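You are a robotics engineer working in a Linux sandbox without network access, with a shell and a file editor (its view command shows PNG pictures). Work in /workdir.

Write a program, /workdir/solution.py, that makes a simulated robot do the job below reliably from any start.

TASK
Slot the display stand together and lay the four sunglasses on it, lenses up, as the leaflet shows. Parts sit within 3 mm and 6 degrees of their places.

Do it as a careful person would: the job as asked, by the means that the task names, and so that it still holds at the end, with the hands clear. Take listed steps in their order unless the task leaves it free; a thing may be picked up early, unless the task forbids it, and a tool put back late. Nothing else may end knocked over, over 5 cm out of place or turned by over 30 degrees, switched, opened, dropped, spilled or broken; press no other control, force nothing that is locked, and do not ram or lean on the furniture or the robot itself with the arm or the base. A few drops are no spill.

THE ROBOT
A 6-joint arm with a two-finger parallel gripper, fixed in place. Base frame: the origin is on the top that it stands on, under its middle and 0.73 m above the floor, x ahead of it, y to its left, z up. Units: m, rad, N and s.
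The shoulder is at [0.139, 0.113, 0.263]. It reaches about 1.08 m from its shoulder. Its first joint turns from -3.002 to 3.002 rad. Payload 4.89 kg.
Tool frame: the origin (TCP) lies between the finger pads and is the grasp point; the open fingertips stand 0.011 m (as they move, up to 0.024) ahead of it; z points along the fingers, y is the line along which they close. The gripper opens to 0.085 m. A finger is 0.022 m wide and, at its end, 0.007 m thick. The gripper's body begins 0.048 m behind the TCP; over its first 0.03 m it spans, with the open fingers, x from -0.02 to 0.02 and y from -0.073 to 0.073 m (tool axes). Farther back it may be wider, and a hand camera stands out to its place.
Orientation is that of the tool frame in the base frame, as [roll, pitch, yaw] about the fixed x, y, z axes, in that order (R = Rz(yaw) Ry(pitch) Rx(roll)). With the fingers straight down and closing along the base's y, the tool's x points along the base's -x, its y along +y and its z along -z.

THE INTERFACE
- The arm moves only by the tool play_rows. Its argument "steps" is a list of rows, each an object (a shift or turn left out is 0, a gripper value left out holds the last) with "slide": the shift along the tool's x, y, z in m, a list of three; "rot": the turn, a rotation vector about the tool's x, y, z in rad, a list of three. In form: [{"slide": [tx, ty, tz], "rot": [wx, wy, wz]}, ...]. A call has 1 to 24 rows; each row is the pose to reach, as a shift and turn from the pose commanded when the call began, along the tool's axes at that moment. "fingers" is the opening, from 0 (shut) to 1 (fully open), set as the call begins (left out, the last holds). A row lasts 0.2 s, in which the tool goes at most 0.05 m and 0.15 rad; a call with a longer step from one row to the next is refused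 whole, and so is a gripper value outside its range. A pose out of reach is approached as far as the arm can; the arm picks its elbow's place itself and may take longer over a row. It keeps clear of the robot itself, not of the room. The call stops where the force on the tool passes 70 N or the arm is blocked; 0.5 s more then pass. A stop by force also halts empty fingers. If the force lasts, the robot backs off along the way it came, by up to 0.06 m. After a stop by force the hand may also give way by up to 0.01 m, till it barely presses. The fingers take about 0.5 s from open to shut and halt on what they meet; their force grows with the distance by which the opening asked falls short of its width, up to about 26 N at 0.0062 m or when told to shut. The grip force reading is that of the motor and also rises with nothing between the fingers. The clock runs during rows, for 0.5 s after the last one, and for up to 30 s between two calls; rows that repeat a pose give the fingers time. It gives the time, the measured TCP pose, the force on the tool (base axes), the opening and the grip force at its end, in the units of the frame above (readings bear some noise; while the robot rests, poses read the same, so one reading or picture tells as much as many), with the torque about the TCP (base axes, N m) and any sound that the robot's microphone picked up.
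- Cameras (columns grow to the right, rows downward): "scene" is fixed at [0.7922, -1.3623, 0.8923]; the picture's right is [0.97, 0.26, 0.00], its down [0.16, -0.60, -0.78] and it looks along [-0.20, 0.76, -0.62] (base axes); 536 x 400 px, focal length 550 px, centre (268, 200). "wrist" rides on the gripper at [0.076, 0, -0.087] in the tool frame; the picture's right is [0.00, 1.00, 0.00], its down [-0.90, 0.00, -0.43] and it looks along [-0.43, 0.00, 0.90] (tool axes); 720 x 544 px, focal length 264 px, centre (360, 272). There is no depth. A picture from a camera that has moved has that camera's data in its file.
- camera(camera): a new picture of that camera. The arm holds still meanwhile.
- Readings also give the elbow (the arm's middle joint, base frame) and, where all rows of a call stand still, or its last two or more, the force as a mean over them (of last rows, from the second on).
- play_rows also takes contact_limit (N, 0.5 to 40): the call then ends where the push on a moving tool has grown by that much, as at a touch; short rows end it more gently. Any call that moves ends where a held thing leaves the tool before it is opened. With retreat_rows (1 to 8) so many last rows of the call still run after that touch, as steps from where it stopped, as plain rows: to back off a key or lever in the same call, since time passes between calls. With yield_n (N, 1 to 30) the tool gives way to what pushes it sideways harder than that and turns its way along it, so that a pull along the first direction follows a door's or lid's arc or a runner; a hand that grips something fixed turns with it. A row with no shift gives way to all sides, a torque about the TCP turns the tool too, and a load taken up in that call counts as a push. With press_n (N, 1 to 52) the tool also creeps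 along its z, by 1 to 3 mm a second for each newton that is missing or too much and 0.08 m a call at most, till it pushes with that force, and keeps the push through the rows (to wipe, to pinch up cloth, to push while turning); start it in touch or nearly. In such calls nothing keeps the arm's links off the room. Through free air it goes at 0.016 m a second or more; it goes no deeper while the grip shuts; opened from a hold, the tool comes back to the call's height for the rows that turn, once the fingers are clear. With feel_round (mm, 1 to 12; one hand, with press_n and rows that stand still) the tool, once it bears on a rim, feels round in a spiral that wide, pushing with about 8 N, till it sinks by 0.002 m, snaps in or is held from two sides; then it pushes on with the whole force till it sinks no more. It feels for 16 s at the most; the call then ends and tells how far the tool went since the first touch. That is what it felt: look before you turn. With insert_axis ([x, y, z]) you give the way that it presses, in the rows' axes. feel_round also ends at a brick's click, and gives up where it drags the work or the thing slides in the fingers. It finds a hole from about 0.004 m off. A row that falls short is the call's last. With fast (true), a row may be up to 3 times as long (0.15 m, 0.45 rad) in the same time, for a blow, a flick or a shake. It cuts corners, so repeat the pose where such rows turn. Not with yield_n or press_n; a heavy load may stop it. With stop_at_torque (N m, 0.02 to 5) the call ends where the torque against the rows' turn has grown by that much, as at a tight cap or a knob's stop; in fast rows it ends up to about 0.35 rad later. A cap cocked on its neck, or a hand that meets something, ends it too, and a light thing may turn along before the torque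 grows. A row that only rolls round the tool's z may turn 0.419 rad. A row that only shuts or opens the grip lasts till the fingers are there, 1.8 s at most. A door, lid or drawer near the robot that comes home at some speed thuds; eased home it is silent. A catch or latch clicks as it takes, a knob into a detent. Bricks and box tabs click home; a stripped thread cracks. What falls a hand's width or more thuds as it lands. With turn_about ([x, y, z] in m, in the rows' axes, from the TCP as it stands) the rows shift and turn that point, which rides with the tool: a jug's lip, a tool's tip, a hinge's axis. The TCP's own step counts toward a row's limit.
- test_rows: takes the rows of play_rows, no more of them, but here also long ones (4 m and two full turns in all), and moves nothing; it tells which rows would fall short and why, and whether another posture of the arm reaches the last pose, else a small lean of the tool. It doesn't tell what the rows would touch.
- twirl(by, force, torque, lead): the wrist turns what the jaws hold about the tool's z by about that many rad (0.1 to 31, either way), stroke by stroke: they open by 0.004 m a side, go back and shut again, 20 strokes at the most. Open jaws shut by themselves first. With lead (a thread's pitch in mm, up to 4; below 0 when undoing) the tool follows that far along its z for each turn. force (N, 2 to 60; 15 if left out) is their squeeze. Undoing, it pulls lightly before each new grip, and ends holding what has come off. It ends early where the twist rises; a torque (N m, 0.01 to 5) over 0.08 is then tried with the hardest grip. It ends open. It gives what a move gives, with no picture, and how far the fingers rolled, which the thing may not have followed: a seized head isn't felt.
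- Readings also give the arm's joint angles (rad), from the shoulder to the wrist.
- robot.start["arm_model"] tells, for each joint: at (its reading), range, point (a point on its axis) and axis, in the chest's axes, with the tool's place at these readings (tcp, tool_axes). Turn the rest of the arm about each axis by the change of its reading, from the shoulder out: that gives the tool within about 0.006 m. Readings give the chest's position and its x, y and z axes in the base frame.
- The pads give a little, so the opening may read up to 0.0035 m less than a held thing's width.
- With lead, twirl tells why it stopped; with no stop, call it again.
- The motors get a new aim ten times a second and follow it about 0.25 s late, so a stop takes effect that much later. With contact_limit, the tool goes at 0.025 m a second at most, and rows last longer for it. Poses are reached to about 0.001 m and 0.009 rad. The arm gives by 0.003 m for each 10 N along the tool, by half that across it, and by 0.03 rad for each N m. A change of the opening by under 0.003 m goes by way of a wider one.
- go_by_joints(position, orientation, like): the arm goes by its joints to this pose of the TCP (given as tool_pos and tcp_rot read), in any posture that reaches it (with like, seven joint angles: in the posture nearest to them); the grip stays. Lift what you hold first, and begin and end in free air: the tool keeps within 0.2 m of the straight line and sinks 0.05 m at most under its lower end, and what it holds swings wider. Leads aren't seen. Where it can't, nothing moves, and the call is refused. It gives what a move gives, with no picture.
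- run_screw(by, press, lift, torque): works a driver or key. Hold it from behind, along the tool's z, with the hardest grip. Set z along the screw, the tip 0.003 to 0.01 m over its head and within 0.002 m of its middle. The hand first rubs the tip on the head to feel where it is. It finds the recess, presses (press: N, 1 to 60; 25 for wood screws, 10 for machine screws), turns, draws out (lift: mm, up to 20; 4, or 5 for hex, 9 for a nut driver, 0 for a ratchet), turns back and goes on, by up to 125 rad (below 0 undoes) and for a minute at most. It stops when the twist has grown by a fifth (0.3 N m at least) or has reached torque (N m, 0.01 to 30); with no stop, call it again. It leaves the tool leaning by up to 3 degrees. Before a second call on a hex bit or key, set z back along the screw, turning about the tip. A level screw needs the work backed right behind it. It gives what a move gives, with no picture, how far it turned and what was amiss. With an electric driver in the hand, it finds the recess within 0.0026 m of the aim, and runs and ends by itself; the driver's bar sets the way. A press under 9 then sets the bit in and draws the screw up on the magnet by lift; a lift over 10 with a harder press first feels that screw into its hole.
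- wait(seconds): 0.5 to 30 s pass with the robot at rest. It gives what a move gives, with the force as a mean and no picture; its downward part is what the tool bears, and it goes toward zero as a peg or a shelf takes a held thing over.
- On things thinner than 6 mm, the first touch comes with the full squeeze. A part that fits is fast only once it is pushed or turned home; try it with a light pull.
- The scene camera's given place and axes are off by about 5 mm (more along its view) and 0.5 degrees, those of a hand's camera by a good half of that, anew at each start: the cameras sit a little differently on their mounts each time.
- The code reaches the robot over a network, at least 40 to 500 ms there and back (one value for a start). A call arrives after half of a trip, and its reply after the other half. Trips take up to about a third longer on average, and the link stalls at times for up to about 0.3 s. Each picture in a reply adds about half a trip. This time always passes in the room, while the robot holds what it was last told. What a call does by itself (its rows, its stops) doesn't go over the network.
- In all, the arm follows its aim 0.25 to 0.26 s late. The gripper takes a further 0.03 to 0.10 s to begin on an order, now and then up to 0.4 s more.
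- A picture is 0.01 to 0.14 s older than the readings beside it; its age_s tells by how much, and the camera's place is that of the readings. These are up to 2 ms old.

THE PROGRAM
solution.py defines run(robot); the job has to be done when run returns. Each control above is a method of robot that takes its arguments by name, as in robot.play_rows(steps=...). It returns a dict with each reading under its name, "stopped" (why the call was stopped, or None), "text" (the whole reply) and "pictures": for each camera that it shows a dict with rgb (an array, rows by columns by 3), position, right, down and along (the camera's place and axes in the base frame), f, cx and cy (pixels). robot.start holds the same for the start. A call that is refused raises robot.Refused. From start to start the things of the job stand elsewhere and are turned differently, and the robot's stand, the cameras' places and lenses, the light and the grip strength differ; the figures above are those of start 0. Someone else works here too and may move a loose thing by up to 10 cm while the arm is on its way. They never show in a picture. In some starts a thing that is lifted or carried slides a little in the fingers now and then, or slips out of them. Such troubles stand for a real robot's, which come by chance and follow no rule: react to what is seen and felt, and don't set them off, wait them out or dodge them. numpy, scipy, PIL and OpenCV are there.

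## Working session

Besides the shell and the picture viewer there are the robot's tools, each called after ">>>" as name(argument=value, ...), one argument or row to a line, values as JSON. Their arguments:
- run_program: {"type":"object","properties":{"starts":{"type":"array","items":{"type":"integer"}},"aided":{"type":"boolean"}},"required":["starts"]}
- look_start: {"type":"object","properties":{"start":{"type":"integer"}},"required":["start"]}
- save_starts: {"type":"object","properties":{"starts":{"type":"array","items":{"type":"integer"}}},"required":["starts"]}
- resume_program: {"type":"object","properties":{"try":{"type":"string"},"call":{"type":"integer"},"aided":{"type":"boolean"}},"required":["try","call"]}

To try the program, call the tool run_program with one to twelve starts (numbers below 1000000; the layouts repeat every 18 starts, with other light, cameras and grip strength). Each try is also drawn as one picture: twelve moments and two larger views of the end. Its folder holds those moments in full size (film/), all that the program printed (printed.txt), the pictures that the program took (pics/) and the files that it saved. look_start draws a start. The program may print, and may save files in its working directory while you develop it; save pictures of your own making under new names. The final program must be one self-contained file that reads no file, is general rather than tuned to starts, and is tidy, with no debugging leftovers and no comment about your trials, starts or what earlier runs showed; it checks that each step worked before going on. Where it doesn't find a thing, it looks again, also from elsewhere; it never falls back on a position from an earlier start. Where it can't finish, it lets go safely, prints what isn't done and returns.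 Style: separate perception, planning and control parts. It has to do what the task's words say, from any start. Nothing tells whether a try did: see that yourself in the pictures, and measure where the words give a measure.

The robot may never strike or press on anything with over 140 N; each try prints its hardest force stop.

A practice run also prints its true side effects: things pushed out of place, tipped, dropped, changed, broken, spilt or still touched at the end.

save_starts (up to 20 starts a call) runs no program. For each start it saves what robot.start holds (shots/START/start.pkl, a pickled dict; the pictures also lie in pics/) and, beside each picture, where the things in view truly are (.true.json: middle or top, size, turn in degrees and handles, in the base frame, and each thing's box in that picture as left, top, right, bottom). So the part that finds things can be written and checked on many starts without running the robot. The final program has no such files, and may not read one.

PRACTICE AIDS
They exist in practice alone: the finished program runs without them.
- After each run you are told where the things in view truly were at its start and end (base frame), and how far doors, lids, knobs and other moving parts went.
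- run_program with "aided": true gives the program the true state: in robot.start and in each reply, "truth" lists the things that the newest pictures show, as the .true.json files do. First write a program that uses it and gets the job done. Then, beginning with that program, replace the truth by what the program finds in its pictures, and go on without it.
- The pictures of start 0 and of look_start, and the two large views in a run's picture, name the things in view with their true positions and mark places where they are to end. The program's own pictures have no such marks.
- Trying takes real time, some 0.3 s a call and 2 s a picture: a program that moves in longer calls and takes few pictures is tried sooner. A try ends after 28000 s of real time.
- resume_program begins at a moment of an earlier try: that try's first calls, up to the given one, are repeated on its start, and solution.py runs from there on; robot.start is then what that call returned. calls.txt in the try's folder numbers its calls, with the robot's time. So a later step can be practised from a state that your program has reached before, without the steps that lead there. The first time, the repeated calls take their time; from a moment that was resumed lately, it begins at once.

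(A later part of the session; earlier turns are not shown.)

View /workdir/tmp/a.png

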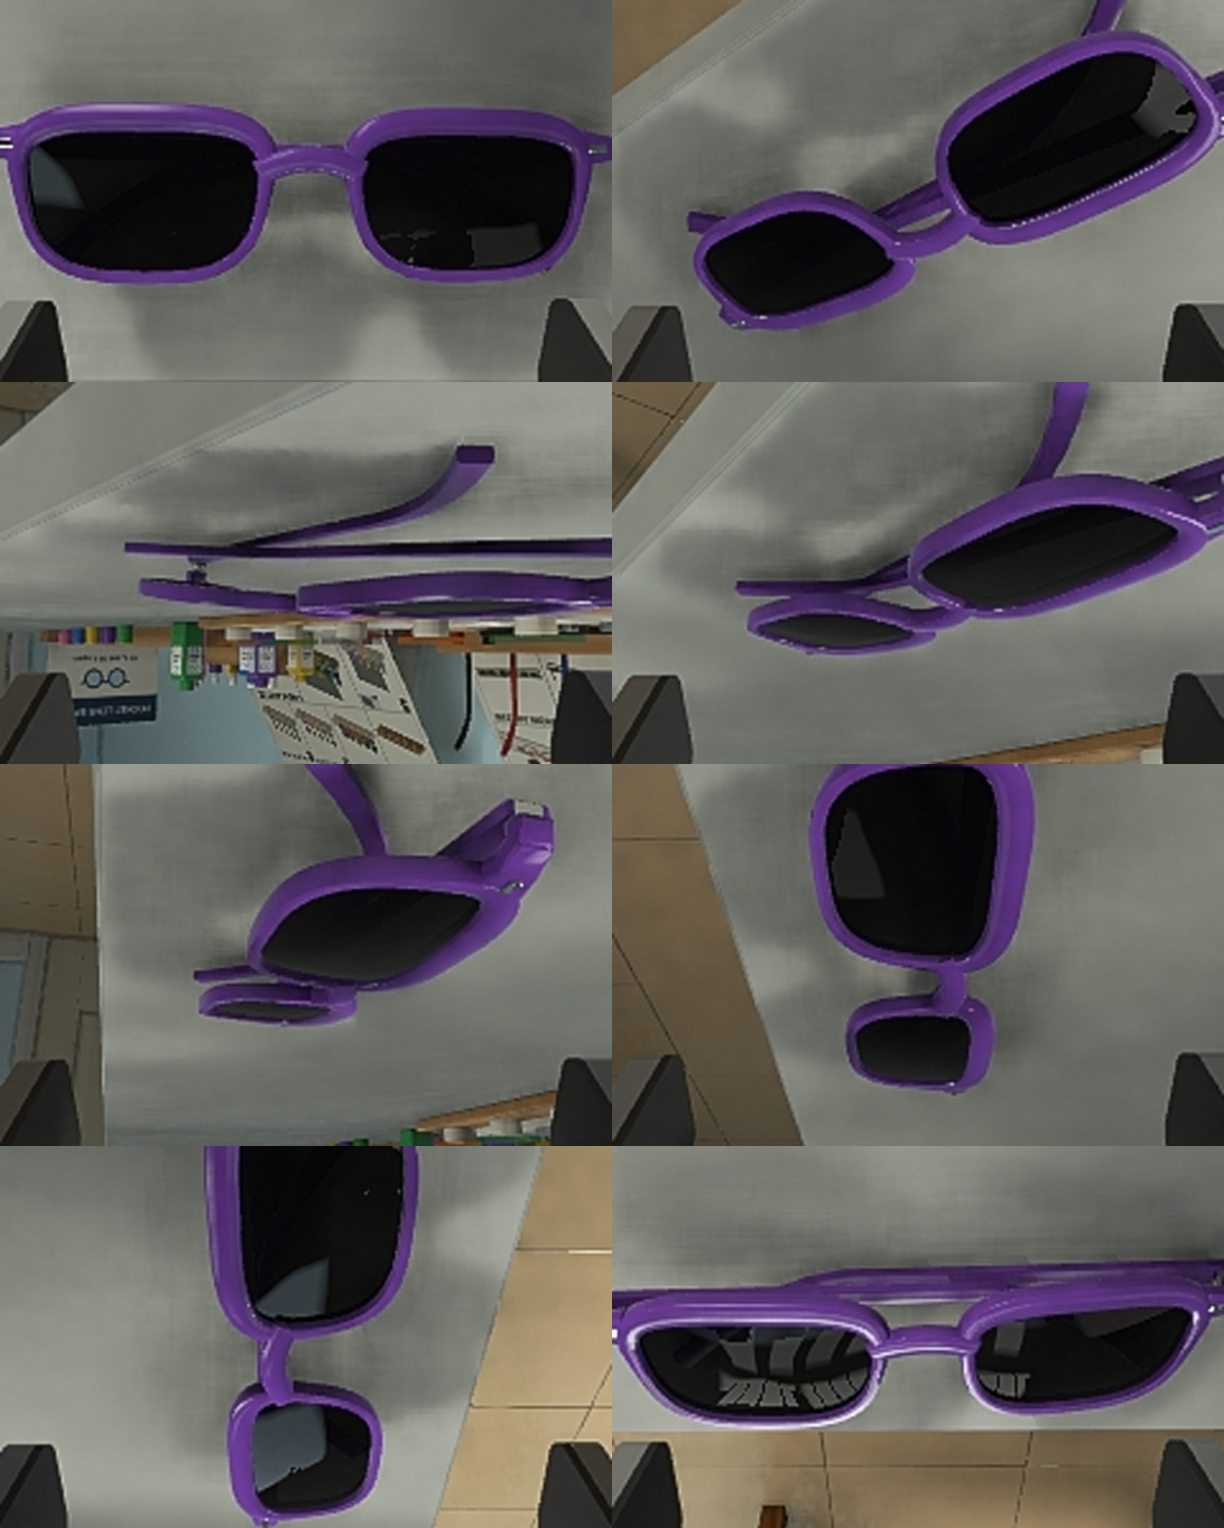

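```bash
cd /workdir; ls; ls tmp tmp/src; wc -l tmp/src/*.py
```

```text
pics
runs
shots
solution.py
start0
tmp
tmp:
_all.py
a.png
arm0.py
arm1.py
arm2.py
b.png
benches.pkl
build.py
cal.pkl
cal0.pkl
collect1.py
crop.py
data.py
dims.py
e1.py
e10.py
e11.py
e12.py
e13.py
e14.py
e2.py
e20.py
e21.py
e3.py
e4.py
e5.py
e6.py
e7.py
e8.py
e9.py
ed.py
env.py
f1.py
f2.py
f3.py
fit0.py
g1.py
g2.py
gP.pkl
held.py
lib.py
m1.py
m2.py
m3.py
mem.py
o1.txt
o2.txt
ov.py
p1.py
p2.py
p3.py
pecks.sh
plan.py
raw.py
rect.py
s.txt
s44.py
scenes0.png
scenes1.png
show.py
src
src_034
src_046
src_047
surveys.py
t1.py
t10.py
t11.py
t12.py
t2.py
t3.py
t4.py
t5.py
t6.py
t66.py
t7.py
t70.py
t74.py
t8.py
t9.py

tmp/src:
a_geometry.py
b_perception.py
c_bench.py
d_planning.py
e_control.py
f_job.py
z_dev.py
   341 tmp/src/a_geometry.py
   411 tmp/src/b_perception.py
   321 tmp/src/c_bench.py
   403 tmp/src/d_planning.py
   522 tmp/src/e_control.py
    35 tmp/src/f_job.py
   114 tmp/src/z_dev.py
  2147 total
```

```bash
cd /workdir/tmp; cat src/a_geometry.py
```

```text
"""Slots the display stand together and lays the four sunglasses on it.

Lengths are millimetres, angles radians, and a pose is a 4x4 matrix. The stand's own frame has its origin on the
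table under the middle of the base, x towards the lowest step, y across the steps and z up.
"""
import copy
import functools
import itertools

import cv2
import numpy as np
from scipy.interpolate import CubicSpline
from scipy.spatial.transform import Rotation

inv = np.linalg.inv


# ======================================================================================================================
# Geometry
# ======================================================================================================================

def frame(x=0.0, y=0.0, z=0.0, roll=0.0, pitch=0.0, yaw=0.0):
    pose = np.eye(4)
    pose[:3, :3] = Rotation.from_euler('xyz', [roll, pitch, yaw]).as_matrix()
    pose[:3, 3] = x, y, z
    return pose


def motion(twist):
    """The pose given by a shift and a rotation vector, or one for each row of them."""
    twist = np.asarray(twist, float)
    pose = np.tile(np.eye(4), (*twist.shape[:-1], 1, 1))
    pose[..., :3, :3] = Rotation.from_rotvec(twist[..., 3:]).as_matrix()
    pose[..., :3, 3] = twist[..., :3]
    return pose


def twist_of(pose):
    return np.r_[pose[:3, 3], Rotation.from_matrix(pose[:3, :3]).as_rotvec()]


def carry(pose, points):
    return points @ pose[:3, :3].T + pose[:3, 3]


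def heading(pose):
    return np.arctan2(pose[1, 0], pose[0, 0])


def raised(pose, height):
    return frame(z=height) @ pose


def wrapped(angle, about=0.0):
    return (angle - about + np.pi) % (2 * np.pi) - np.pi + about


def distance(a, b):
    return np.linalg.norm(a[:3, 3] - b[:3, 3])


def box(x, y, z):
    """A box as its lowest and highest corner. A single number stands for a span of that size about zero."""
    return np.array([sorted(s) if np.ndim(s) else (-s / 2, s / 2) for s in (x, y, z)], float).T


def span(middle, size):
    return middle - size / 2, middle + size / 2


def pairs(x, y):
    """The four points that are mirror images of one another."""
    return list(itertools.product((x, -x), (y, -y)))


def corners(block):
    return np.array(list(itertools.product(*block.T)))


def ticks(low, high, spacing, margin):
    margin = min(margin, 0.4 * (high - low))
    return np.linspace(low + margin, high - margin, max(2, int((high - low - 2 * margin) / spacing) + 1))


class Solid:
    """Disjoint blocks with disjoint pockets cut into them."""

    def __init__(self, blocks, pockets=()):
        self.blocks = np.array(blocks)
        self.boxes = np.array([*blocks, *pockets])
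        self.signs = np.r_[np.ones(len(blocks)), -np.ones(len(pockets))]
        self.bounds = np.array([self.blocks[:, 0].min(0), self.blocks[:, 1].max(0)])

    def contains(self, points):
        points = points[:, None]
        return ((points > self.boxes[:, 0]) & (points < self.boxes[:, 1])).all(2) @ self.signs > 0

    def thickness_between(self, eye, points):
        """How much material lies on the straight way from the eye to each point."""
        rays = points - eye
        bounds = (self.boxes - eye)[None] / np.where(abs(rays) < 1e-9, 1e-9, rays)[:, None, None]
        enter, leave = bounds.min(2).max(2).clip(0, 1), bounds.max(2).min(2).clip(0, 1)
        return (leave - enter).clip(0) @ self.signs * np.linalg.norm(rays, axis=1)

    def gaps(self, points):
        """The distance of each point from the blocks, negative inside."""
        points = points[..., None, :]
        outside = np.maximum(self.blocks[:, 0] - points, points - self.blocks[:, 1])
        return (np.linalg.norm(outside.clip(0), axis=-1) + outside.max(-1).clip(None, 0)).min(-1)

    def gap_to(self, points):
        return self.gaps(points).min()

    def edge_points(self, spacing=3.0):
        """Points on the edges as rows of (place, direction, normal of one face, normal of the other)."""
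        rows, unit = [], np.eye(3)
        quadrants = list(itertools.product((-1, 1), repeat=2))
        for block, axis, (i, j) in itertools.product(self.boxes, range(3), itertools.product((0, 1), repeat=2)):
            a, b = (axis + 1) % 3, (axis + 2) % 3
            places = (ticks(*block[:, axis], spacing, 1.5)[:, None] * unit[axis]
                      + block[i, a] * unit[a] + block[j, b] * unit[b])
            filled = np.array([self.contains(places + 0.01 * (s * unit[a] + t * unit[b])) for s, t in quadrants]).T
            for place, around in zip(places, filled):
                if around.sum() == 1:
                    s, t = quadrants[around.argmax()]
                    rows.append((place, unit[axis], -s * unit[a], -t * unit[b]))
        return np.array(rows)

    def face_points(self, spacing=8.0, margin=2.5):
        """Points on the faces as rows of (place, normal)."""
        rows = []
        for block, axis, side in itertools.product(self.blocks, range(3), (0, 1)):
            normal = np.eye(3)[axis] * (2 * side - 1)
            axes = [[block[side, k]] if k == axis else ticks(*block[:, k], spacing, margin) for k in range(3)]
            places = np.array(list(itertools.product(*axes)))
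            bare = self.contains(places - 0.01 * normal) & ~self.contains(places + 0.01 * normal)
            rows += [(place, normal) for place in places[bare]]
        return np.array(rows)

    def surface(self):
        return np.vstack([self.edge_points(5.0)[:, 0], self.face_points()[:, 0]])


class Relief:
    """The greatest height of some points within a margin round each spot of the table."""

    CELL, CORNER, SIZE = 5, (-300, -1200), 300

    def __init__(self, points, margin, least=0):
        heights = np.full((self.SIZE, self.SIZE), least, np.float32)
        np.maximum.at(heights, self._cells(points), points[:, 2])
        self.heights = cv2.dilate(heights, np.ones((2 * margin // self.CELL + 1,) * 2, np.uint8))

    def _cells(self, points):
        cells = ((points[..., :2] - self.CORNER) / self.CELL).astype(int).clip(0, self.SIZE - 1)
        return cells[..., 0], cells[..., 1]

    def clearance(self, points):
        """How far a set of points stays above the relief, or each of many sets."""
        return (points[..., 2] - self.heights[self._cells(points)]).min(-1)


class Shape:
    """What a thing looks like: its bodies as (solid, place) pairs, its edges, and patches of known colour."""

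    def __init__(self, bodies, edges, patches):
        self.bodies, self.edges, self.patches = bodies, edges, patches

    @classmethod
    def plain(cls, solid, colour):
        return cls([(solid, np.eye(4))], solid.edge_points(), {colour: solid.face_points()})

    @classmethod
    def join(cls, shapes):
        colours = {colour for shape in shapes for colour in shape.patches}
        return cls([body for shape in shapes for body in shape.bodies], np.vstack([shape.edges for shape in shapes]),
                   {c: np.vstack([shape.patches[c] for shape in shapes if c in shape.patches]) for c in colours})

    def bodies_at(self, pose):
        return [(solid, pose @ place) for solid, place in self.bodies]

    def at(self, pose):
        def moved(rows):
            rows = rows @ pose[:3, :3].T
            rows[:, 0] += pose[:3, 3]
            return rows

        return Shape(self.bodies_at(pose), moved(self.edges),
                     {colour: moved(rows) for colour, rows in self.patches.items()})


# ======================================================================================================================
# The kit
# ======================================================================================================================

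STEPS = range(4)
STEP_DEPTH, STEP_RISE, LOWEST_STEP = 63.0, 22.0, 38.0
BASE_TOP, POCKET_FLOOR = 18.0, 4.0
CHEEK_X, CHEEK_Y, POST_X, POST_Y = 10.0, 50.0, -133.1, 72.0
NOTCH_X, TAB_X = 120.5, 91.4
GLASSES_AT_REST = frame(z=13, pitch=-0.075)


def step_top(step):
    return LOWEST_STEP + STEP_RISE * step


def base_shape():
    depth = POCKET_FLOOR, BASE_TOP
    grooves = [box(span(CHEEK_X, 257.5), span(side * CHEEK_Y, 6.8), depth) for side in (-1, 1)]
    holes = [box(span(POST_X, 14.8), span(side * POST_Y, 14.8), depth) for side in (-1, 1)]
    return Shape.plain(Solid([box(296, 180, (0, BASE_TOP))], grooves + holes), 'walnut')


def cheek_shape():
    blocks, notches = [], []
    for step in STEPS:
        back, top = STEP_DEPTH * step, step_top(step) - 57
        blocks.append(box((127.9 - back, -128 if step == 3 else 127.9 - back - STEP_DEPTH), 6, (-53, top)))
        blocks.append(box(span(TAB_X - back, 16), 6, (top, top + 5.5)))
        notches.append(box(span(NOTCH_X - back, 6.8), 6, (top - 7, top)))
    return Shape.plain(Solid(blocks, notches), 'birch')


def sign_shape():
    """The sign, as long as its rounded corners make it look from above."""
    solid = Solid([box(188.4, 4, 100)], [box(span(side * POST_Y, 14.8), 4, (-50, -41)) for side in (-1, 1)])
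    faces = solid.face_points()
    beside_mirror = (abs(faces[:, 0, 0]) > 66) | (faces[:, 0, 2] > 46)
    return Shape([(solid, np.eye(4))], solid.edge_points(), {'teal': faces[beside_mirror]})


def glasses_shape(colour):
    """Folded sunglasses at rest on the plane z = 0, lenses up: x along the frame, y from the brow to the nose."""
    lens = np.array([(11, -5), (11.5, 3.2), (15.4, 11.3), (24.8, 15.3), (38.6, 15.6), (51.8, 11.9), (56.8, 0.9),
                     (56.5, -7.5), (52.3, -11.2), (42, -12.6), (28, -12.5), (15.6, -11.3)])
    rim = np.array([(7, -6.1), (8.9, 3.9), (13.7, 13.2), (24.4, 17.5), (38.9, 17.8), (53.2, 13.7), (59.4, 1.5),
                    (60.5, -8.9), (54.2, -16.3), (42.3, -18.3), (27.7, -18.3), (13.4, -16.2)])

    def both_sides(outline, at):
        x, y = CubicSpline(np.arange(13), np.vstack([outline, outline[:1]]), bc_type='periodic')(at).T
        return np.vstack([np.c_[side * x, y, 7.9 - 2.5 * (x / 50) ** 2] for side in (-1, 1)])

    def facing_up(*columns):
        return np.stack([*columns, np.tile((0.0, 0.0, 1.0), (len(columns[0]), 1))], 1)

    around, brow = np.arange(0, 12, 0.25), np.arange(8.25, 11, 0.25)
    places, ahead = (np.vstack([both_sides(lens, around + d), both_sides(rim, brow + d)]) for d in (0, 0.01))
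    tangents = (ahead - places) / np.linalg.norm(ahead - places, axis=1, keepdims=True)
    band = both_sides((lens + rim) / 2, np.r_[around[::3], brow]) + (0, 0, 1)
    glass = both_sides(0.7 * lens + 0.3 * lens.mean(0), around[::4])
    solid = Solid([box(137, (-18, -6), (-11, 4)), box(118, (-6, 17.5), (-9, 4))])
    shape = Shape([(solid, np.eye(4))], facing_up(places, tangents, facing_up(places)[:, 1]),
                  {colour: facing_up(band), 'black': facing_up(glass)})
    return shape.at(GLASSES_AT_REST)


def rail_shape():
    notches = [box(span(side * CHEEK_Y, 6.8), 6, (-14, -7)) for side in (-1, 1)]
    return Shape.plain(Solid([box(156, 6, 28)], notches), 'teal')


def board_shape():
    slots = [box(span(side * CHEEK_Y, 7), 17, 6) for side in (-1, 1)]
    return Shape.plain(Solid([box(156, 50, 6)], slots), 'birch')


def post_shape():
    return Shape.plain(Solid([box(13.6, 13.6, 145)], [box(4.8, 13.6, (54.5, 72.5))]), 'walnut')


HALF_TURNS = {'x': frame(roll=np.pi), 'y': frame(pitch=np.pi), 'z': frame(yaw=np.pi)}


class Kind:
    """A sort of thing.

    A part waits with its origin at rest_height, is held across a width along the y axis of the grip frame, and sinks
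    by joint_depth when it is slotted in. It is the same after half a turn about each axis named in symmetry.
    """

    def __init__(self, name, shape, rest_height=0.0, grip=None, width=0.0, joint_depth=0.0, symmetry='',
                 in_holder=False):
        self.name, self.shape, self.rest_height = name, shape, rest_height
        self.grip, self.width, self.joint_depth, self.in_holder = grip, width, joint_depth, in_holder
        self.turns = [np.eye(4)] + [HALF_TURNS[axis] for axis in symmetry]
        self.points = np.vstack([carry(place, solid.surface()) for solid, place in shape.bodies])
        self.middle, self.size = self.points.mean(0), np.ptp(self.points, axis=0)


BASE = Kind('base', base_shape())
CHEEK = Kind('cheek', cheek_shape(), 57, frame(-26, 0, 32), 6, 14, in_holder=True)
RAIL = Kind('rail', rail_shape(), 18, frame(z=20.5), 6, 14, 'z', in_holder=True)
BOARD = Kind('board', board_shape(), 15, frame(76, 0, 15.5), 50, 16, 'zxy')
POST = Kind('post', post_shape(), 74.5, frame(z=62, yaw=-np.pi / 2), 14, 14, 'z', in_holder=True)
SIGN = Kind('sign', sign_shape(), 54, frame(z=42), 4, 27, 'z', in_holder=True)
GLASSES = [Kind(f'{colour} sunglasses', glasses_shape(colour), 0, frame(33, -0.3, 20.5), 35, 10)
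           for colour in ('white', 'green', 'purple', 'yellow')]


def holder(*blocks):
    return Kind('holder', Shape.plain(Solid(blocks), 'beech'))


# The things in which the parts come, each with the places of its parts.
HOLDERS = {
    holder(box(340, 60, (0, 12))): {RAIL: pairs(86, 18)},
    holder(*(box(340, span(y, 28), (0, 12)) for y in (-40, 40)),
           *(box(span(x, 12), 52, (0, 6)) for x in (-148, 148))): {BOARD: pairs(93, 40)},
    holder(box((-150, 191), (-46, 52), (0, 16))):
        {CHEEK: [(0, -33.5), (0, 2.5)], SIGN: [(18, 38.7)], POST: [(172.7, -28), (172.7, 28)]},
}
LEAFLET = Kind('leaflet', Shape.plain(Solid([box((-1, 0), 420, (0, 297))]), 'paper').at(frame(pitch=-np.pi / 6)))
TABLE_RIM = Shape.plain(Solid([box((-80, 0), 500, (-0.1, 0))]), 'grey')
TABLE_RIM.edges = TABLE_RIM.edges[TABLE_RIM.edges[:, 0, 0] == 0]


class Seat:
    """Where a part belongs in the stand's frame, and the seats of the two parts that it is slotted onto."""

    def __init__(self, name, kind, place, supports=()):
        self.name, self.kind, self.place, self.supports = name, kind, place, supports


def leaflet_seats():
    """All seats, in the order of the leaflet."""
    def across(x, step, height):
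        return frame(CHEEK_X + x - STEP_DEPTH * step, 0, step_top(step) + height, yaw=-np.pi / 2)

    sides = ('first', 1), ('second', -1)
    cheeks = [Seat(f'{name} cheek', CHEEK, frame(CHEEK_X, side * CHEEK_Y, 57)) for name, side in sides]
    rails = [Seat(f'rail of step {step + 1}', RAIL, across(NOTCH_X, step, 0), cheeks) for step in STEPS]
    boards = [Seat(f'board of step {step + 1}', BOARD, across(TAB_X, step, 3), cheeks) for step in STEPS]
    posts = [Seat(f'{name} post', POST, frame(POST_X, side * POST_Y, 76.5)) for name, side in sides]
    sign = Seat('sign', SIGN, frame(POST_X, 0, 172, yaw=-np.pi / 2), posts)
    glasses = [Seat(kind.name, kind, across(TAB_X, step, 6)) for step, kind in enumerate(GLASSES)]
    return [*cheeks, *rails, *boards, *posts, sign, *glasses]


SEATS = leaflet_seats()
KINDS = list(dict.fromkeys(seat.kind for seat in SEATS))
```

```bash
cd /workdir/tmp; cat src/b_perception.py
```

```text
# ======================================================================================================================
# Perception
# ======================================================================================================================

NOMINAL_MOUNT = np.array([[0, -0.9028, -0.43, 76.4], [1, 0, 0, 0], [0, -0.43, 0.9028, -87.8], [0, 0, 0, 1]])
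GAMMA, DIRECTIONS = 2.2, 12
ANY_WAY = 5, 5, 5, 0.2, 0.2, 0.2

# Ranges of log(red / green), log(blue / green) and log brightness, all relative to the grey table.
COLOURS = {
    'walnut': ((0.15, 0.38), (-0.33, -0.04), (-1.1, 0.0)),
    'birch': ((-0.06, 0.2), (-0.45, -0.12), (-0.4, 1.2)),
    'teal': ((-1.1, -0.22), (-0.1, 0.12), (-1.3, 0.5)),
    'black': ((-0.25, 0.3), (-0.2, 0.3), (-3.0, -0.7)),
    'grey': ((-0.07, 0.07), (-0.09, 0.09), (-0.9, 0.7)),
    'paper': ((-0.1, 0.12), (-0.14, 0.1), (-0.8, 1.5)),
    'white': ((-0.06, 0.06), (-0.06, 0.06), (0.25, 1.5)),
    'green': ((-1.2, -0.3), (-0.7, -0.2), (-0.6, 0.6)),
    'purple': ((0.1, 0.6), (0.3, 1.1), (-0.6, 0.7)),
    'yellow': ((-0.02, 0.36), (-2.0, -0.52), (-0.5, 1.2)),
}
# The colours that bright sunlight may bleach out of a picture.
PALE = 'birch', 'grey', 'paper', 'white', 'yellow'


def finger_reach(opening):
    """How far the fingertips stand ahead of the tool's origin."""
    return np.sqrt(57.5 ** 2 - (opening / 2 - 5.7) ** 2) - 33.0


@functools.cache
def hand_solid(opening):
    tip, half = finger_reach(opening), opening / 2
    blocks = [box(40, 2 * max(67, half + 32), (tip - 102, tip - 66)), box(76, 90, (tip - 300, tip - 102)),
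              box((38, 100), 50, (-130, -70))]
    for side in (-1, 1):
        for width, inner, outer, low, high in ((22, 0, 7.5, 0, 13), (22, 0, 12.5, 13, 28), (24, 0, 13.5, 28, 37),
                                               (32, 0, 24, 37, 44), (34, 0, 32, 44, 54), (38, 0, 38, 54, 66)):
            blocks.append(box(width, (side * (half + inner), side * (half + outer)), (tip - high, tip - low)))
    return Solid(blocks)


@functools.cache
def hand_points(opening):
    hand = hand_solid(opening)
    return np.vstack([*map(corners, hand.blocks), hand.edge_points(10.0)[::3, 0]])


class Camera:
    """What is learnt about the wrist camera on the job: how it sits on its mount, and its colour cast."""

    def __init__(self):
        self.correction = np.eye(4)
        self.cast = np.zeros(2)


class View:
    """One wrist picture, with the maps that shapes are matched against."""

    def __init__(self, picture, opening, camera):
        self.camera = camera
        self.focal = picture['f']
        self.centre = np.array([picture['cx'], picture['cy']]) - 0.5
        self.reported = np.eye(4)
        axes = np.array([picture[name] for name in ('right', 'down', 'along')]).T
        self.reported[:3, :3] = Rotation.from_matrix(axes).as_matrix()
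        self.reported[:3, 3] = 1000 * np.array(picture['position'])
        self.tool = self.reported @ inv(NOMINAL_MOUNT)
        self.hand = hand_solid(opening)
        self.image = np.asarray(picture['rgb'], np.uint8)
        self.light = ((np.arange(256, dtype=np.float32) / 255) ** GAMMA)[self.image]
        logs = self._logs()
        self.chroma = (logs[..., ::2] - logs[..., 1:2]).astype(np.float16)
        self.brightness = (logs.max(2) - np.median(logs[:len(logs) // 2].max(2))).astype(np.float16)
        self._colour_maps = {}

    def _logs(self):
        return np.log(cv2.GaussianBlur(self.image.astype(np.float32), (0, 0), 0.8) + 16)

    def edge_distance(self):
        """For each direction and pixel, how many quarter pixels away the nearest edge is that runs that way."""
        slope_x, slope_y = (cv2.Sobel(self._logs(), cv2.CV_32F, *order) / 8 for order in ((1, 0), (0, 1)))
        noise = np.median(np.hypot(slope_x, slope_y).max(2))
        threshold = 1000 * max(0.02, 3.5 * noise)
        edges = cv2.Canny((1000 * slope_x).astype(np.int16), (1000 * slope_y).astype(np.int16), 0.6 * threshold,
                          threshold, L2gradient=True)
        doubled = np.arctan2((2 * slope_x * slope_y).sum(2), (slope_x ** 2 - slope_y ** 2).sum(2))
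        maps = []
        for k in range(DIRECTIONS):
            elsewhere = (edges == 0) | (abs(wrapped(doubled - 2 * np.pi * k / DIRECTIONS)) > 0.6)
            gaps = cv2.distanceTransform(elsewhere.astype(np.uint8), cv2.DIST_L2, 5)
            maps.append((4 * gaps + 0.5).clip(0, 255).astype(np.uint8))
        return np.array(maps)

    @property
    def pose(self):
        return self.reported @ self.camera.correction

    def pixels(self, seen):
        """The pixels of points given in the camera's frame."""
        return seen[..., :2] / np.maximum(seen[..., 2:], 1.0) * self.focal + self.centre

    def project(self, points):
        return self.pixels(carry(inv(self.pose), points))

    def covered_by(self, bodies):
        """The pixels that (solid, pose) pairs cover, with a narrow border."""
        covered = np.zeros(self.image.shape[:2], np.uint8)
        for solid, pose in bodies:
            for block in solid.blocks:
                seen = carry(inv(self.pose) @ pose, corners(block))
                if seen[:, 2].min() > 5:
                    cv2.fillConvexPoly(covered, cv2.convexHull(self.pixels(seen).astype(np.int32)), 1)
        return cv2.dilate(covered, np.ones((3, 3), np.uint8)) > 0

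    def free_area(self):
        """Where the picture shows neither its own border nor the hand."""
        return np.pad(~self.covered_by([(self.hand, self.tool)])[5:-5, 5:-5], 5)

    def without(self, bodies):
        """The same view, with what some bodies cover left out."""
        view = copy.copy(self)
        view.free_area, view.edge_distance = self.free_area & ~self.covered_by(bodies), self.edge_distance
        return view

    def index(self, pixels):
        rows, columns = self.image.shape[:2]
        whole = (pixels + 0.5).astype(np.int32)
        return whole[..., 1].clip(0, rows - 1), whole[..., 0].clip(0, columns - 1)

    def visible(self, points, bodies):
        """Which points show in the picture, given the (solid, pose) pairs that may hide them."""
        shown = self.free_area[self.index(self.project(points))]
        for solid, pose in bodies:
            local = inv(pose)
            shown[shown] = solid.thickness_between(carry(local, self.pose[:3, 3]), carry(local, points[shown])) < 0.3
        return shown

    def _colour_map(self, colour, slack):
        if (colour, slack) not in self._colour_maps:
            if slack:
                match = cv2.dilate(self._colour_map(colour, 0), np.ones((2 * slack + 1,) * 2, np.uint8))
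            else:
                features = np.dstack([self.chroma, self.brightness]) - np.float32([*self.camera.cast, 0])
                low, high = np.float32(COLOURS[colour]).T
                excess = np.maximum(low - features, features - high).clip(0) / np.float32([0.05, 0.05, 0.15])
                match = (255 * np.exp(-0.5 * (excess ** 2).sum(2))).astype(np.uint8)
                match[(self.image[..., :2] > 245).all(2)] = 255 * (colour in PALE)
            self._colour_maps[colour, slack] = match
        return self._colour_maps[colour, slack]

    def colour_match(self, colour, index, slack=0):
        """For some pixels, how well one within the slack round each fits a named colour, from 0 to 1."""
        return self._colour_map(colour, slack)[index] / np.float32(255)

    def nearest_edges(self, pixels, normals, reach):
        """Searches along the normals; gives the offset of the best colour step and its strength.

        Steps are located in linear light, where blur spreads them evenly to both sides.
        """
        offsets = np.arange(-reach - 1, reach + 1.01, 0.25)
        profile = 0
        for aside in (-1, 0, 1):
            line = (pixels + aside * normals[:, ::-1] * (1, -1))[:, None] + normals[:, None] * offsets[:, None]
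            profile = profile + cv2.remap(self.light, line.astype(np.float32), None, cv2.INTER_CUBIC).clip(0) / 3
        slope, strength = (np.linalg.norm(p[:, 4:] - p[:, :-4], axis=2) for p in (profile, 255 * profile ** (1 / GAMMA)))
        before, at, after, offsets = slope[:, :-2], slope[:, 1:-1], slope[:, 2:], offsets[3:-3]
        peaks = np.where((at >= before) & (at > after), strength[:, 1:-1], 0)
        best = np.arange(len(pixels)), (np.sqrt(peaks) * np.exp(-0.5 * (offsets / reach) ** 2)).argmax(1)
        fraction = 0.5 * (before - after)[best] / np.minimum((before - 2 * at + after)[best], -1e-9)
        return offsets[best[1]] + 0.25 * fraction.clip(-1, 1), peaks[best]


def learn_colour_cast(view, area):
    """The commonest tint within an area of the grey table is the camera's cast."""
    (x0, y0), (x1, y1) = area
    points = np.array(list(itertools.product(np.arange(x0, x1, 5), np.arange(y0, y1, 5), [0])))
    tints = view.chroma[view.index(view.project(points[view.visible(points, [])]))].astype(np.float32)
    crowd = (np.linalg.norm(tints[::20, None] - tints, axis=2) < 0.04).sum(1)
    view.camera.cast = tints[np.linalg.norm(tints - tints[::20][crowd.argmax()], axis=1) < 0.06].mean(0)


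class EdgeMatches:
    """The visible edge points of a posed shape, each paired with an edge in one picture."""

    def __init__(self, view, shape, pose, others, reach):
        self.view = view
        bodies = shape.bodies_at(pose) + list(others)
        points, tangents = shape.edges[:, 0], shape.edges[:, 1]
        shown = view.visible(carry(pose, points), bodies)
        pixels = view.project(carry(pose, points))
        along = view.project(carry(pose, points + 0.1 * tangents)) - pixels
        length = np.linalg.norm(along, axis=1)
        shown &= length > 0.015
        direction = abs(tangents[shown]).argmax(1)
        shares = np.bincount(direction)[direction] ** -0.5
        self.visible, self.all_shares = shown.sum(), shares.sum()
        points, pixels = points[shown], pixels[shown]
        normals = along[shown, ::-1] * (1, -1) / length[shown, None]
        offsets, strength = view.nearest_edges(pixels, normals, reach) if shown.any() else np.zeros((2, 0))
        found = strength > 5
        self.points, self.normals, self.shares = points[found], normals[found], shares[found]
        self.targets = (pixels + normals * offsets[:, None])[found]
        self.crispness = (strength[found] / 25).clip(0, 1)
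        self.weights = self.crispness * (length[shown][found] * 10).clip(0, 1)

    def residuals(self, pose):
        """Pixel errors, and their derivatives by a twist of the body and by one of the camera."""
        relative = inv(self.view.pose) @ pose
        seen = carry(relative, self.points)
        errors = ((self.view.pixels(seen) - self.targets) * self.normals).sum(1)
        depth = seen[:, 2:]
        pull = np.c_[self.normals, -(self.normals * seen[:, :2]).sum(1, keepdims=True) / depth]
        pull *= self.view.focal / depth
        local = pull @ relative[:3, :3]
        return errors, np.c_[local, np.cross(self.points, local)], -np.c_[pull, np.cross(seen, pull)]


class Fit:
    """A measured pose, with the shares of its edges that are found, that are crisp, and of patches that match."""

    def __init__(self, pose, support, crispness, tint, visible):
        self.pose, self.support, self.tint, self.visible = pose, support, tint, visible
        self.outline = (support + crispness) / 2
        self.score = self.outline * tint if visible >= 25 else 0.0

    def good(self, least_outline):
        return self.outline > least_outline and self.score > 0.3


def tint_share(shape, pose, views, others):
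    """The share of the visible patches that have the right colour, for the colour that does worst."""
    placed, shares = shape.at(pose), []
    for colour, rows in placed.patches.items():
        matches = []
        for view in views:
            sight = view.pose[:3, 3] - rows[:, 0]
            points = rows[(sight * rows[:, 1]).sum(1) > 0.25 * np.linalg.norm(sight, axis=1), 0]
            points = points[view.visible(points, placed.bodies + list(others))]
            matches += list(view.colour_match(colour, view.index(view.project(points))))
        shares.append((sum(matches) + 0.5) / (len(matches) + 1))
    return min(shares)


def refine(shape, guess, views, freedom, others=(), reaches=(3, 2, 1.5), calibrate=False):
    """Fits a shape to the edges in the views.

    The freedom tells how far the pose may be expected to lie from the guess along and about each of its axes.
    With calibrate, the way the camera sits on its mount is fitted too.
    """
    pose, camera = guess, views[0].camera
    mount_freedom = np.repeat((5.0, 0.01), 3) if calibrate else np.zeros(6)
    prior = 1 / np.maximum(np.r_[freedom, mount_freedom], 1e-7) ** 2
    for reach in reaches:
        matches = [EdgeMatches(view, shape, pose, others, reach) for view in views]
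        weights = np.concatenate([match.weights for match in matches])
        for _ in range(5):
            errors, by_body, by_camera = map(np.concatenate, zip(*(match.residuals(pose) for match in matches)))
            jacobian = np.c_[by_body, by_camera]
            weighted = jacobian.T * weights / (1 + (errors / (0.3 * reach)) ** 2)
            offset = np.r_[twist_of(inv(guess) @ pose), twist_of(camera.correction) * calibrate]
            step = -np.linalg.solve(weighted @ jacobian + np.diag(prior), weighted @ errors + prior * offset)
            pose = pose @ motion(step[:6])
            camera.correction = camera.correction @ motion(step[6:] * calibrate)
    shares = np.concatenate([match.shares for match in matches]) * (abs(errors) < 1)
    shares /= max(sum(match.all_shares for match in matches), 1)
    return Fit(pose, shares.sum(), shares @ np.concatenate([match.crispness for match in matches]),
               tint_share(shape, pose, views, others), sum(match.visible for match in matches))


def refine_lengthwise(shape, guess, views, freedom, others):
    """Fits a shape of which little shows where it lies along x, as when a plate is seen edge-on."""
    fits = [refine(shape, guess @ frame(x), views, freedom, others, (4, 2, 1.5)) for x in np.arange(-18, 19, 1.5)]
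    return max(fits, key=lambda fit: fit.score - 0.04 * np.log1p(distance(fit.pose, guess) / 1.5))


def thinned(rows, count):
    return rows[np.random.default_rng(0).permutation(len(rows))[:count]].astype(np.float32)


def seen_from(view, poses, rows):
    """Rows of a point and some directions, in the camera's frame, for each of many poses."""
    relative = (inv(view.pose) @ poses).astype(np.float32)
    turned = [rows[:, k] @ relative[:, :3, :3].transpose(0, 2, 1) for k in range(rows.shape[1])]
    turned[0] += relative[:, None, :3, 3]
    return turned


def facing(points, normals):
    return (points * normals).sum(2) < 0


def colour_scores(shape, poses, views, tolerance):
    """For each pose, about what share of the patches fall on their colour."""
    scores, up = np.ones(len(poses)), poses[:, 2, :3].mean(0)
    for colour, rows in shape.patches.items():
        upward = rows[:, 1] @ up
        rows = np.vstack([thinned(rows[upward > 0.5], 14), thinned(rows[abs(upward) <= 0.5], 14)])
        total, count = 0.0, 2.0
        for view in views:
            points, normals = seen_from(view, poses, rows)
            index = view.index(view.pixels(points))
            shown = view.free_area[index] & facing(points, normals)
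            slack = int(0.5 * tolerance * view.focal / max(np.median(points[:, 0, 2]), 80) + 0.5)
            total, count = total + (view.colour_match(colour, index, slack) * shown).sum(1), count + shown.sum(1)
        scores = np.minimum(scores, total / count)
    return scores


def edge_scores(shape, poses, views, tolerance):
    """For each pose, about what share of the edges fall near an edge that runs their way."""
    direction = abs(shape.edges[:, 1]).argmax(1)
    rows = np.vstack([thinned(shape.edges[direction == k], 40) for k in range(3)])
    total, count = 0.0, 20.0
    for view in views:
        points, tangents, *normals = seen_from(view, poses, rows)
        index = view.index(view.pixels(points))
        shown = view.free_area[index] & (facing(points, normals[0]) | facing(points, normals[1]))
        along = tangents[..., :2] * points[..., 2:] - points[..., :2] * tangents[..., 2:]
        direction = np.rint(np.arctan2(-along[..., 0], along[..., 1]) * DIRECTIONS / np.pi).astype(int) % DIRECTIONS
        slack = 0.7 + 0.5 * tolerance * view.focal / np.maximum(points[..., 2], 40)
        near = np.exp(-0.5 * (view.edge_distance[(direction, *index)] / (4 * slack)) ** 2)
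        total, count = total + (near * shown).sum(1), count + shown.sum(1)
    return total / count


def in_chunks(function, rows):
    """Applies a function to a few thousand rows at a time, which keeps the memory needed small."""
    return np.concatenate([function(chunk) for chunk in np.array_split(rows, len(rows) // 3000 + 1)])


def unit_twist(shape, least_lever):
    """The shifts and turns that each move a shape by about a millimetre."""
    levers = [np.linalg.norm(np.delete(shape.edges[:, 0], axis, 1), axis=1).max() for axis in range(3)]
    return 1 / np.r_[1, 1, 1, np.maximum(levers, least_lever) * 0.7]


def best_poses(shape, guess, views, extent, tolerance, count):
    """The best distinct poses on a grid about the guess, whose cells move the shape by about the tolerance."""
    cell = tolerance * unit_twist(shape, 40)
    axes = [np.linspace(-size, size, 2 * int(np.ceil(size / step)) + 1, dtype=np.float32)
            for size, step in zip(extent, cell)]
    twists = np.stack(np.meshgrid(*axes, copy=False), -1).reshape(-1, 6)
    scores = in_chunks(lambda chunk: colour_scores(shape, guess @ motion(chunk), views, tolerance), twists)
    keep = np.argsort(-scores)[:max((scores > 0.5).sum(), 2000)]
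    twists, scores = twists[keep], np.sqrt(scores[keep])
    scores *= in_chunks(lambda chunk: edge_scores(shape, guess @ motion(chunk), views, tolerance), twists)
    found = []
    while len(found) < count and scores.max() > 0:
        best = twists[scores.argmax()]
        found.append(guess @ motion(best))
        scores[(abs(twists - best) < 2.5 * cell).all(1)] = 0
    return found, cell * (np.array(extent) > 0)


def search(shape, guess, views, extent, others=(), count=2, freedom=None):
    """Fits of a shape within an extent along and about the axes of a guess, the best first."""
    extent = np.array(extent, float)
    tolerance = np.clip(extent[:3].max() / 6, 1.2, 7)
    poses, cell = best_poses(shape, guess, views, extent, tolerance, count)
    if tolerance > 2:
        poses = [closer for pose in poses for closer in best_poses(shape, pose, views, 1.2 * cell, tolerance / 3.5, 2)[0]]
    fits = [refine(shape, pose, views, extent if freedom is None else freedom, others) for pose in poses]
    return sorted(fits, key=lambda fit: -fit.score)


def poses_on_colour(shape, views, region, rng, count=40000):
    """Random poses that put some patch of a shape at a spot in a region that has its colour in all the views."""
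    def odds_of(points):
        matches, sightings = 0.0, 0.5
        for view in views:
            index = view.index(view.project(points))
            shown = view.free_area[index]
            matches, sightings = matches + view.colour_match(colour, index, 1) * shown, sightings + shown
        return (matches / sightings) ** 6 + 1e-12

    colour, patches = next(iter(shape.patches.items()))
    spots = rng.uniform(*region, (15 * count, 3))
    odds = in_chunks(odds_of, spots)
    poses = motion(np.c_[np.zeros((count, 3)), Rotation.from_quat(rng.normal(size=(count, 4))).as_rotvec()])
    anchors = (poses[:, :3, :3] @ rng.choice(patches[:, 0], count)[..., None])[..., 0]
    poses[:, :3, 3] = rng.choice(spots, count, p=odds / odds.sum()) - anchors
    return poses


def search_any_way_up(shape, views, region, relief, alike, others):
    """Fits of a shape that rests anyhow on a relief in a region, the best first. Alike are bodies of the same colour.

    The best of many random poses are varied again and again, each time by less.
    """
    def first_scores(chunk):
        placed = outline @ chunk[:, :3, :3].transpose(0, 2, 1) + chunk[:, None, :3, 3]
        rests = (placed[..., 2].min(1) > -tolerance - 5) & (relief.clearance(placed) < tolerance + 5)
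        return colour_scores(shape, chunk, masked, tolerance) * rests

    rng, masked = np.random.default_rng(0), [view.without(alike) for view in views]
    poses = poses_on_colour(shape, masked, region, rng)
    outline = thinned(np.vstack([carry(place, solid.surface()) for solid, place in shape.bodies]), 120)
    for tolerance in 14 * 0.7 ** np.arange(8):
        scores = in_chunks(first_scores, poses)
        keep = np.argsort(-scores)[:4000]
        scores = scores[keep] * np.sqrt(edge_scores(shape, poses[keep], masked, tolerance))
        best = poses[keep[np.argsort(-scores)[:200]]]
        twists = 0.4 * tolerance * unit_twist(shape, 12) * rng.normal(size=(40 * len(best), 6))
        poses = np.vstack([best, np.repeat(best, 40, 0) @ motion(twists)])
    fits = [refine(shape, pose, views, ANY_WAY, others) for pose in best[::25]]
    return sorted(fits, key=lambda fit: -fit.score)
```

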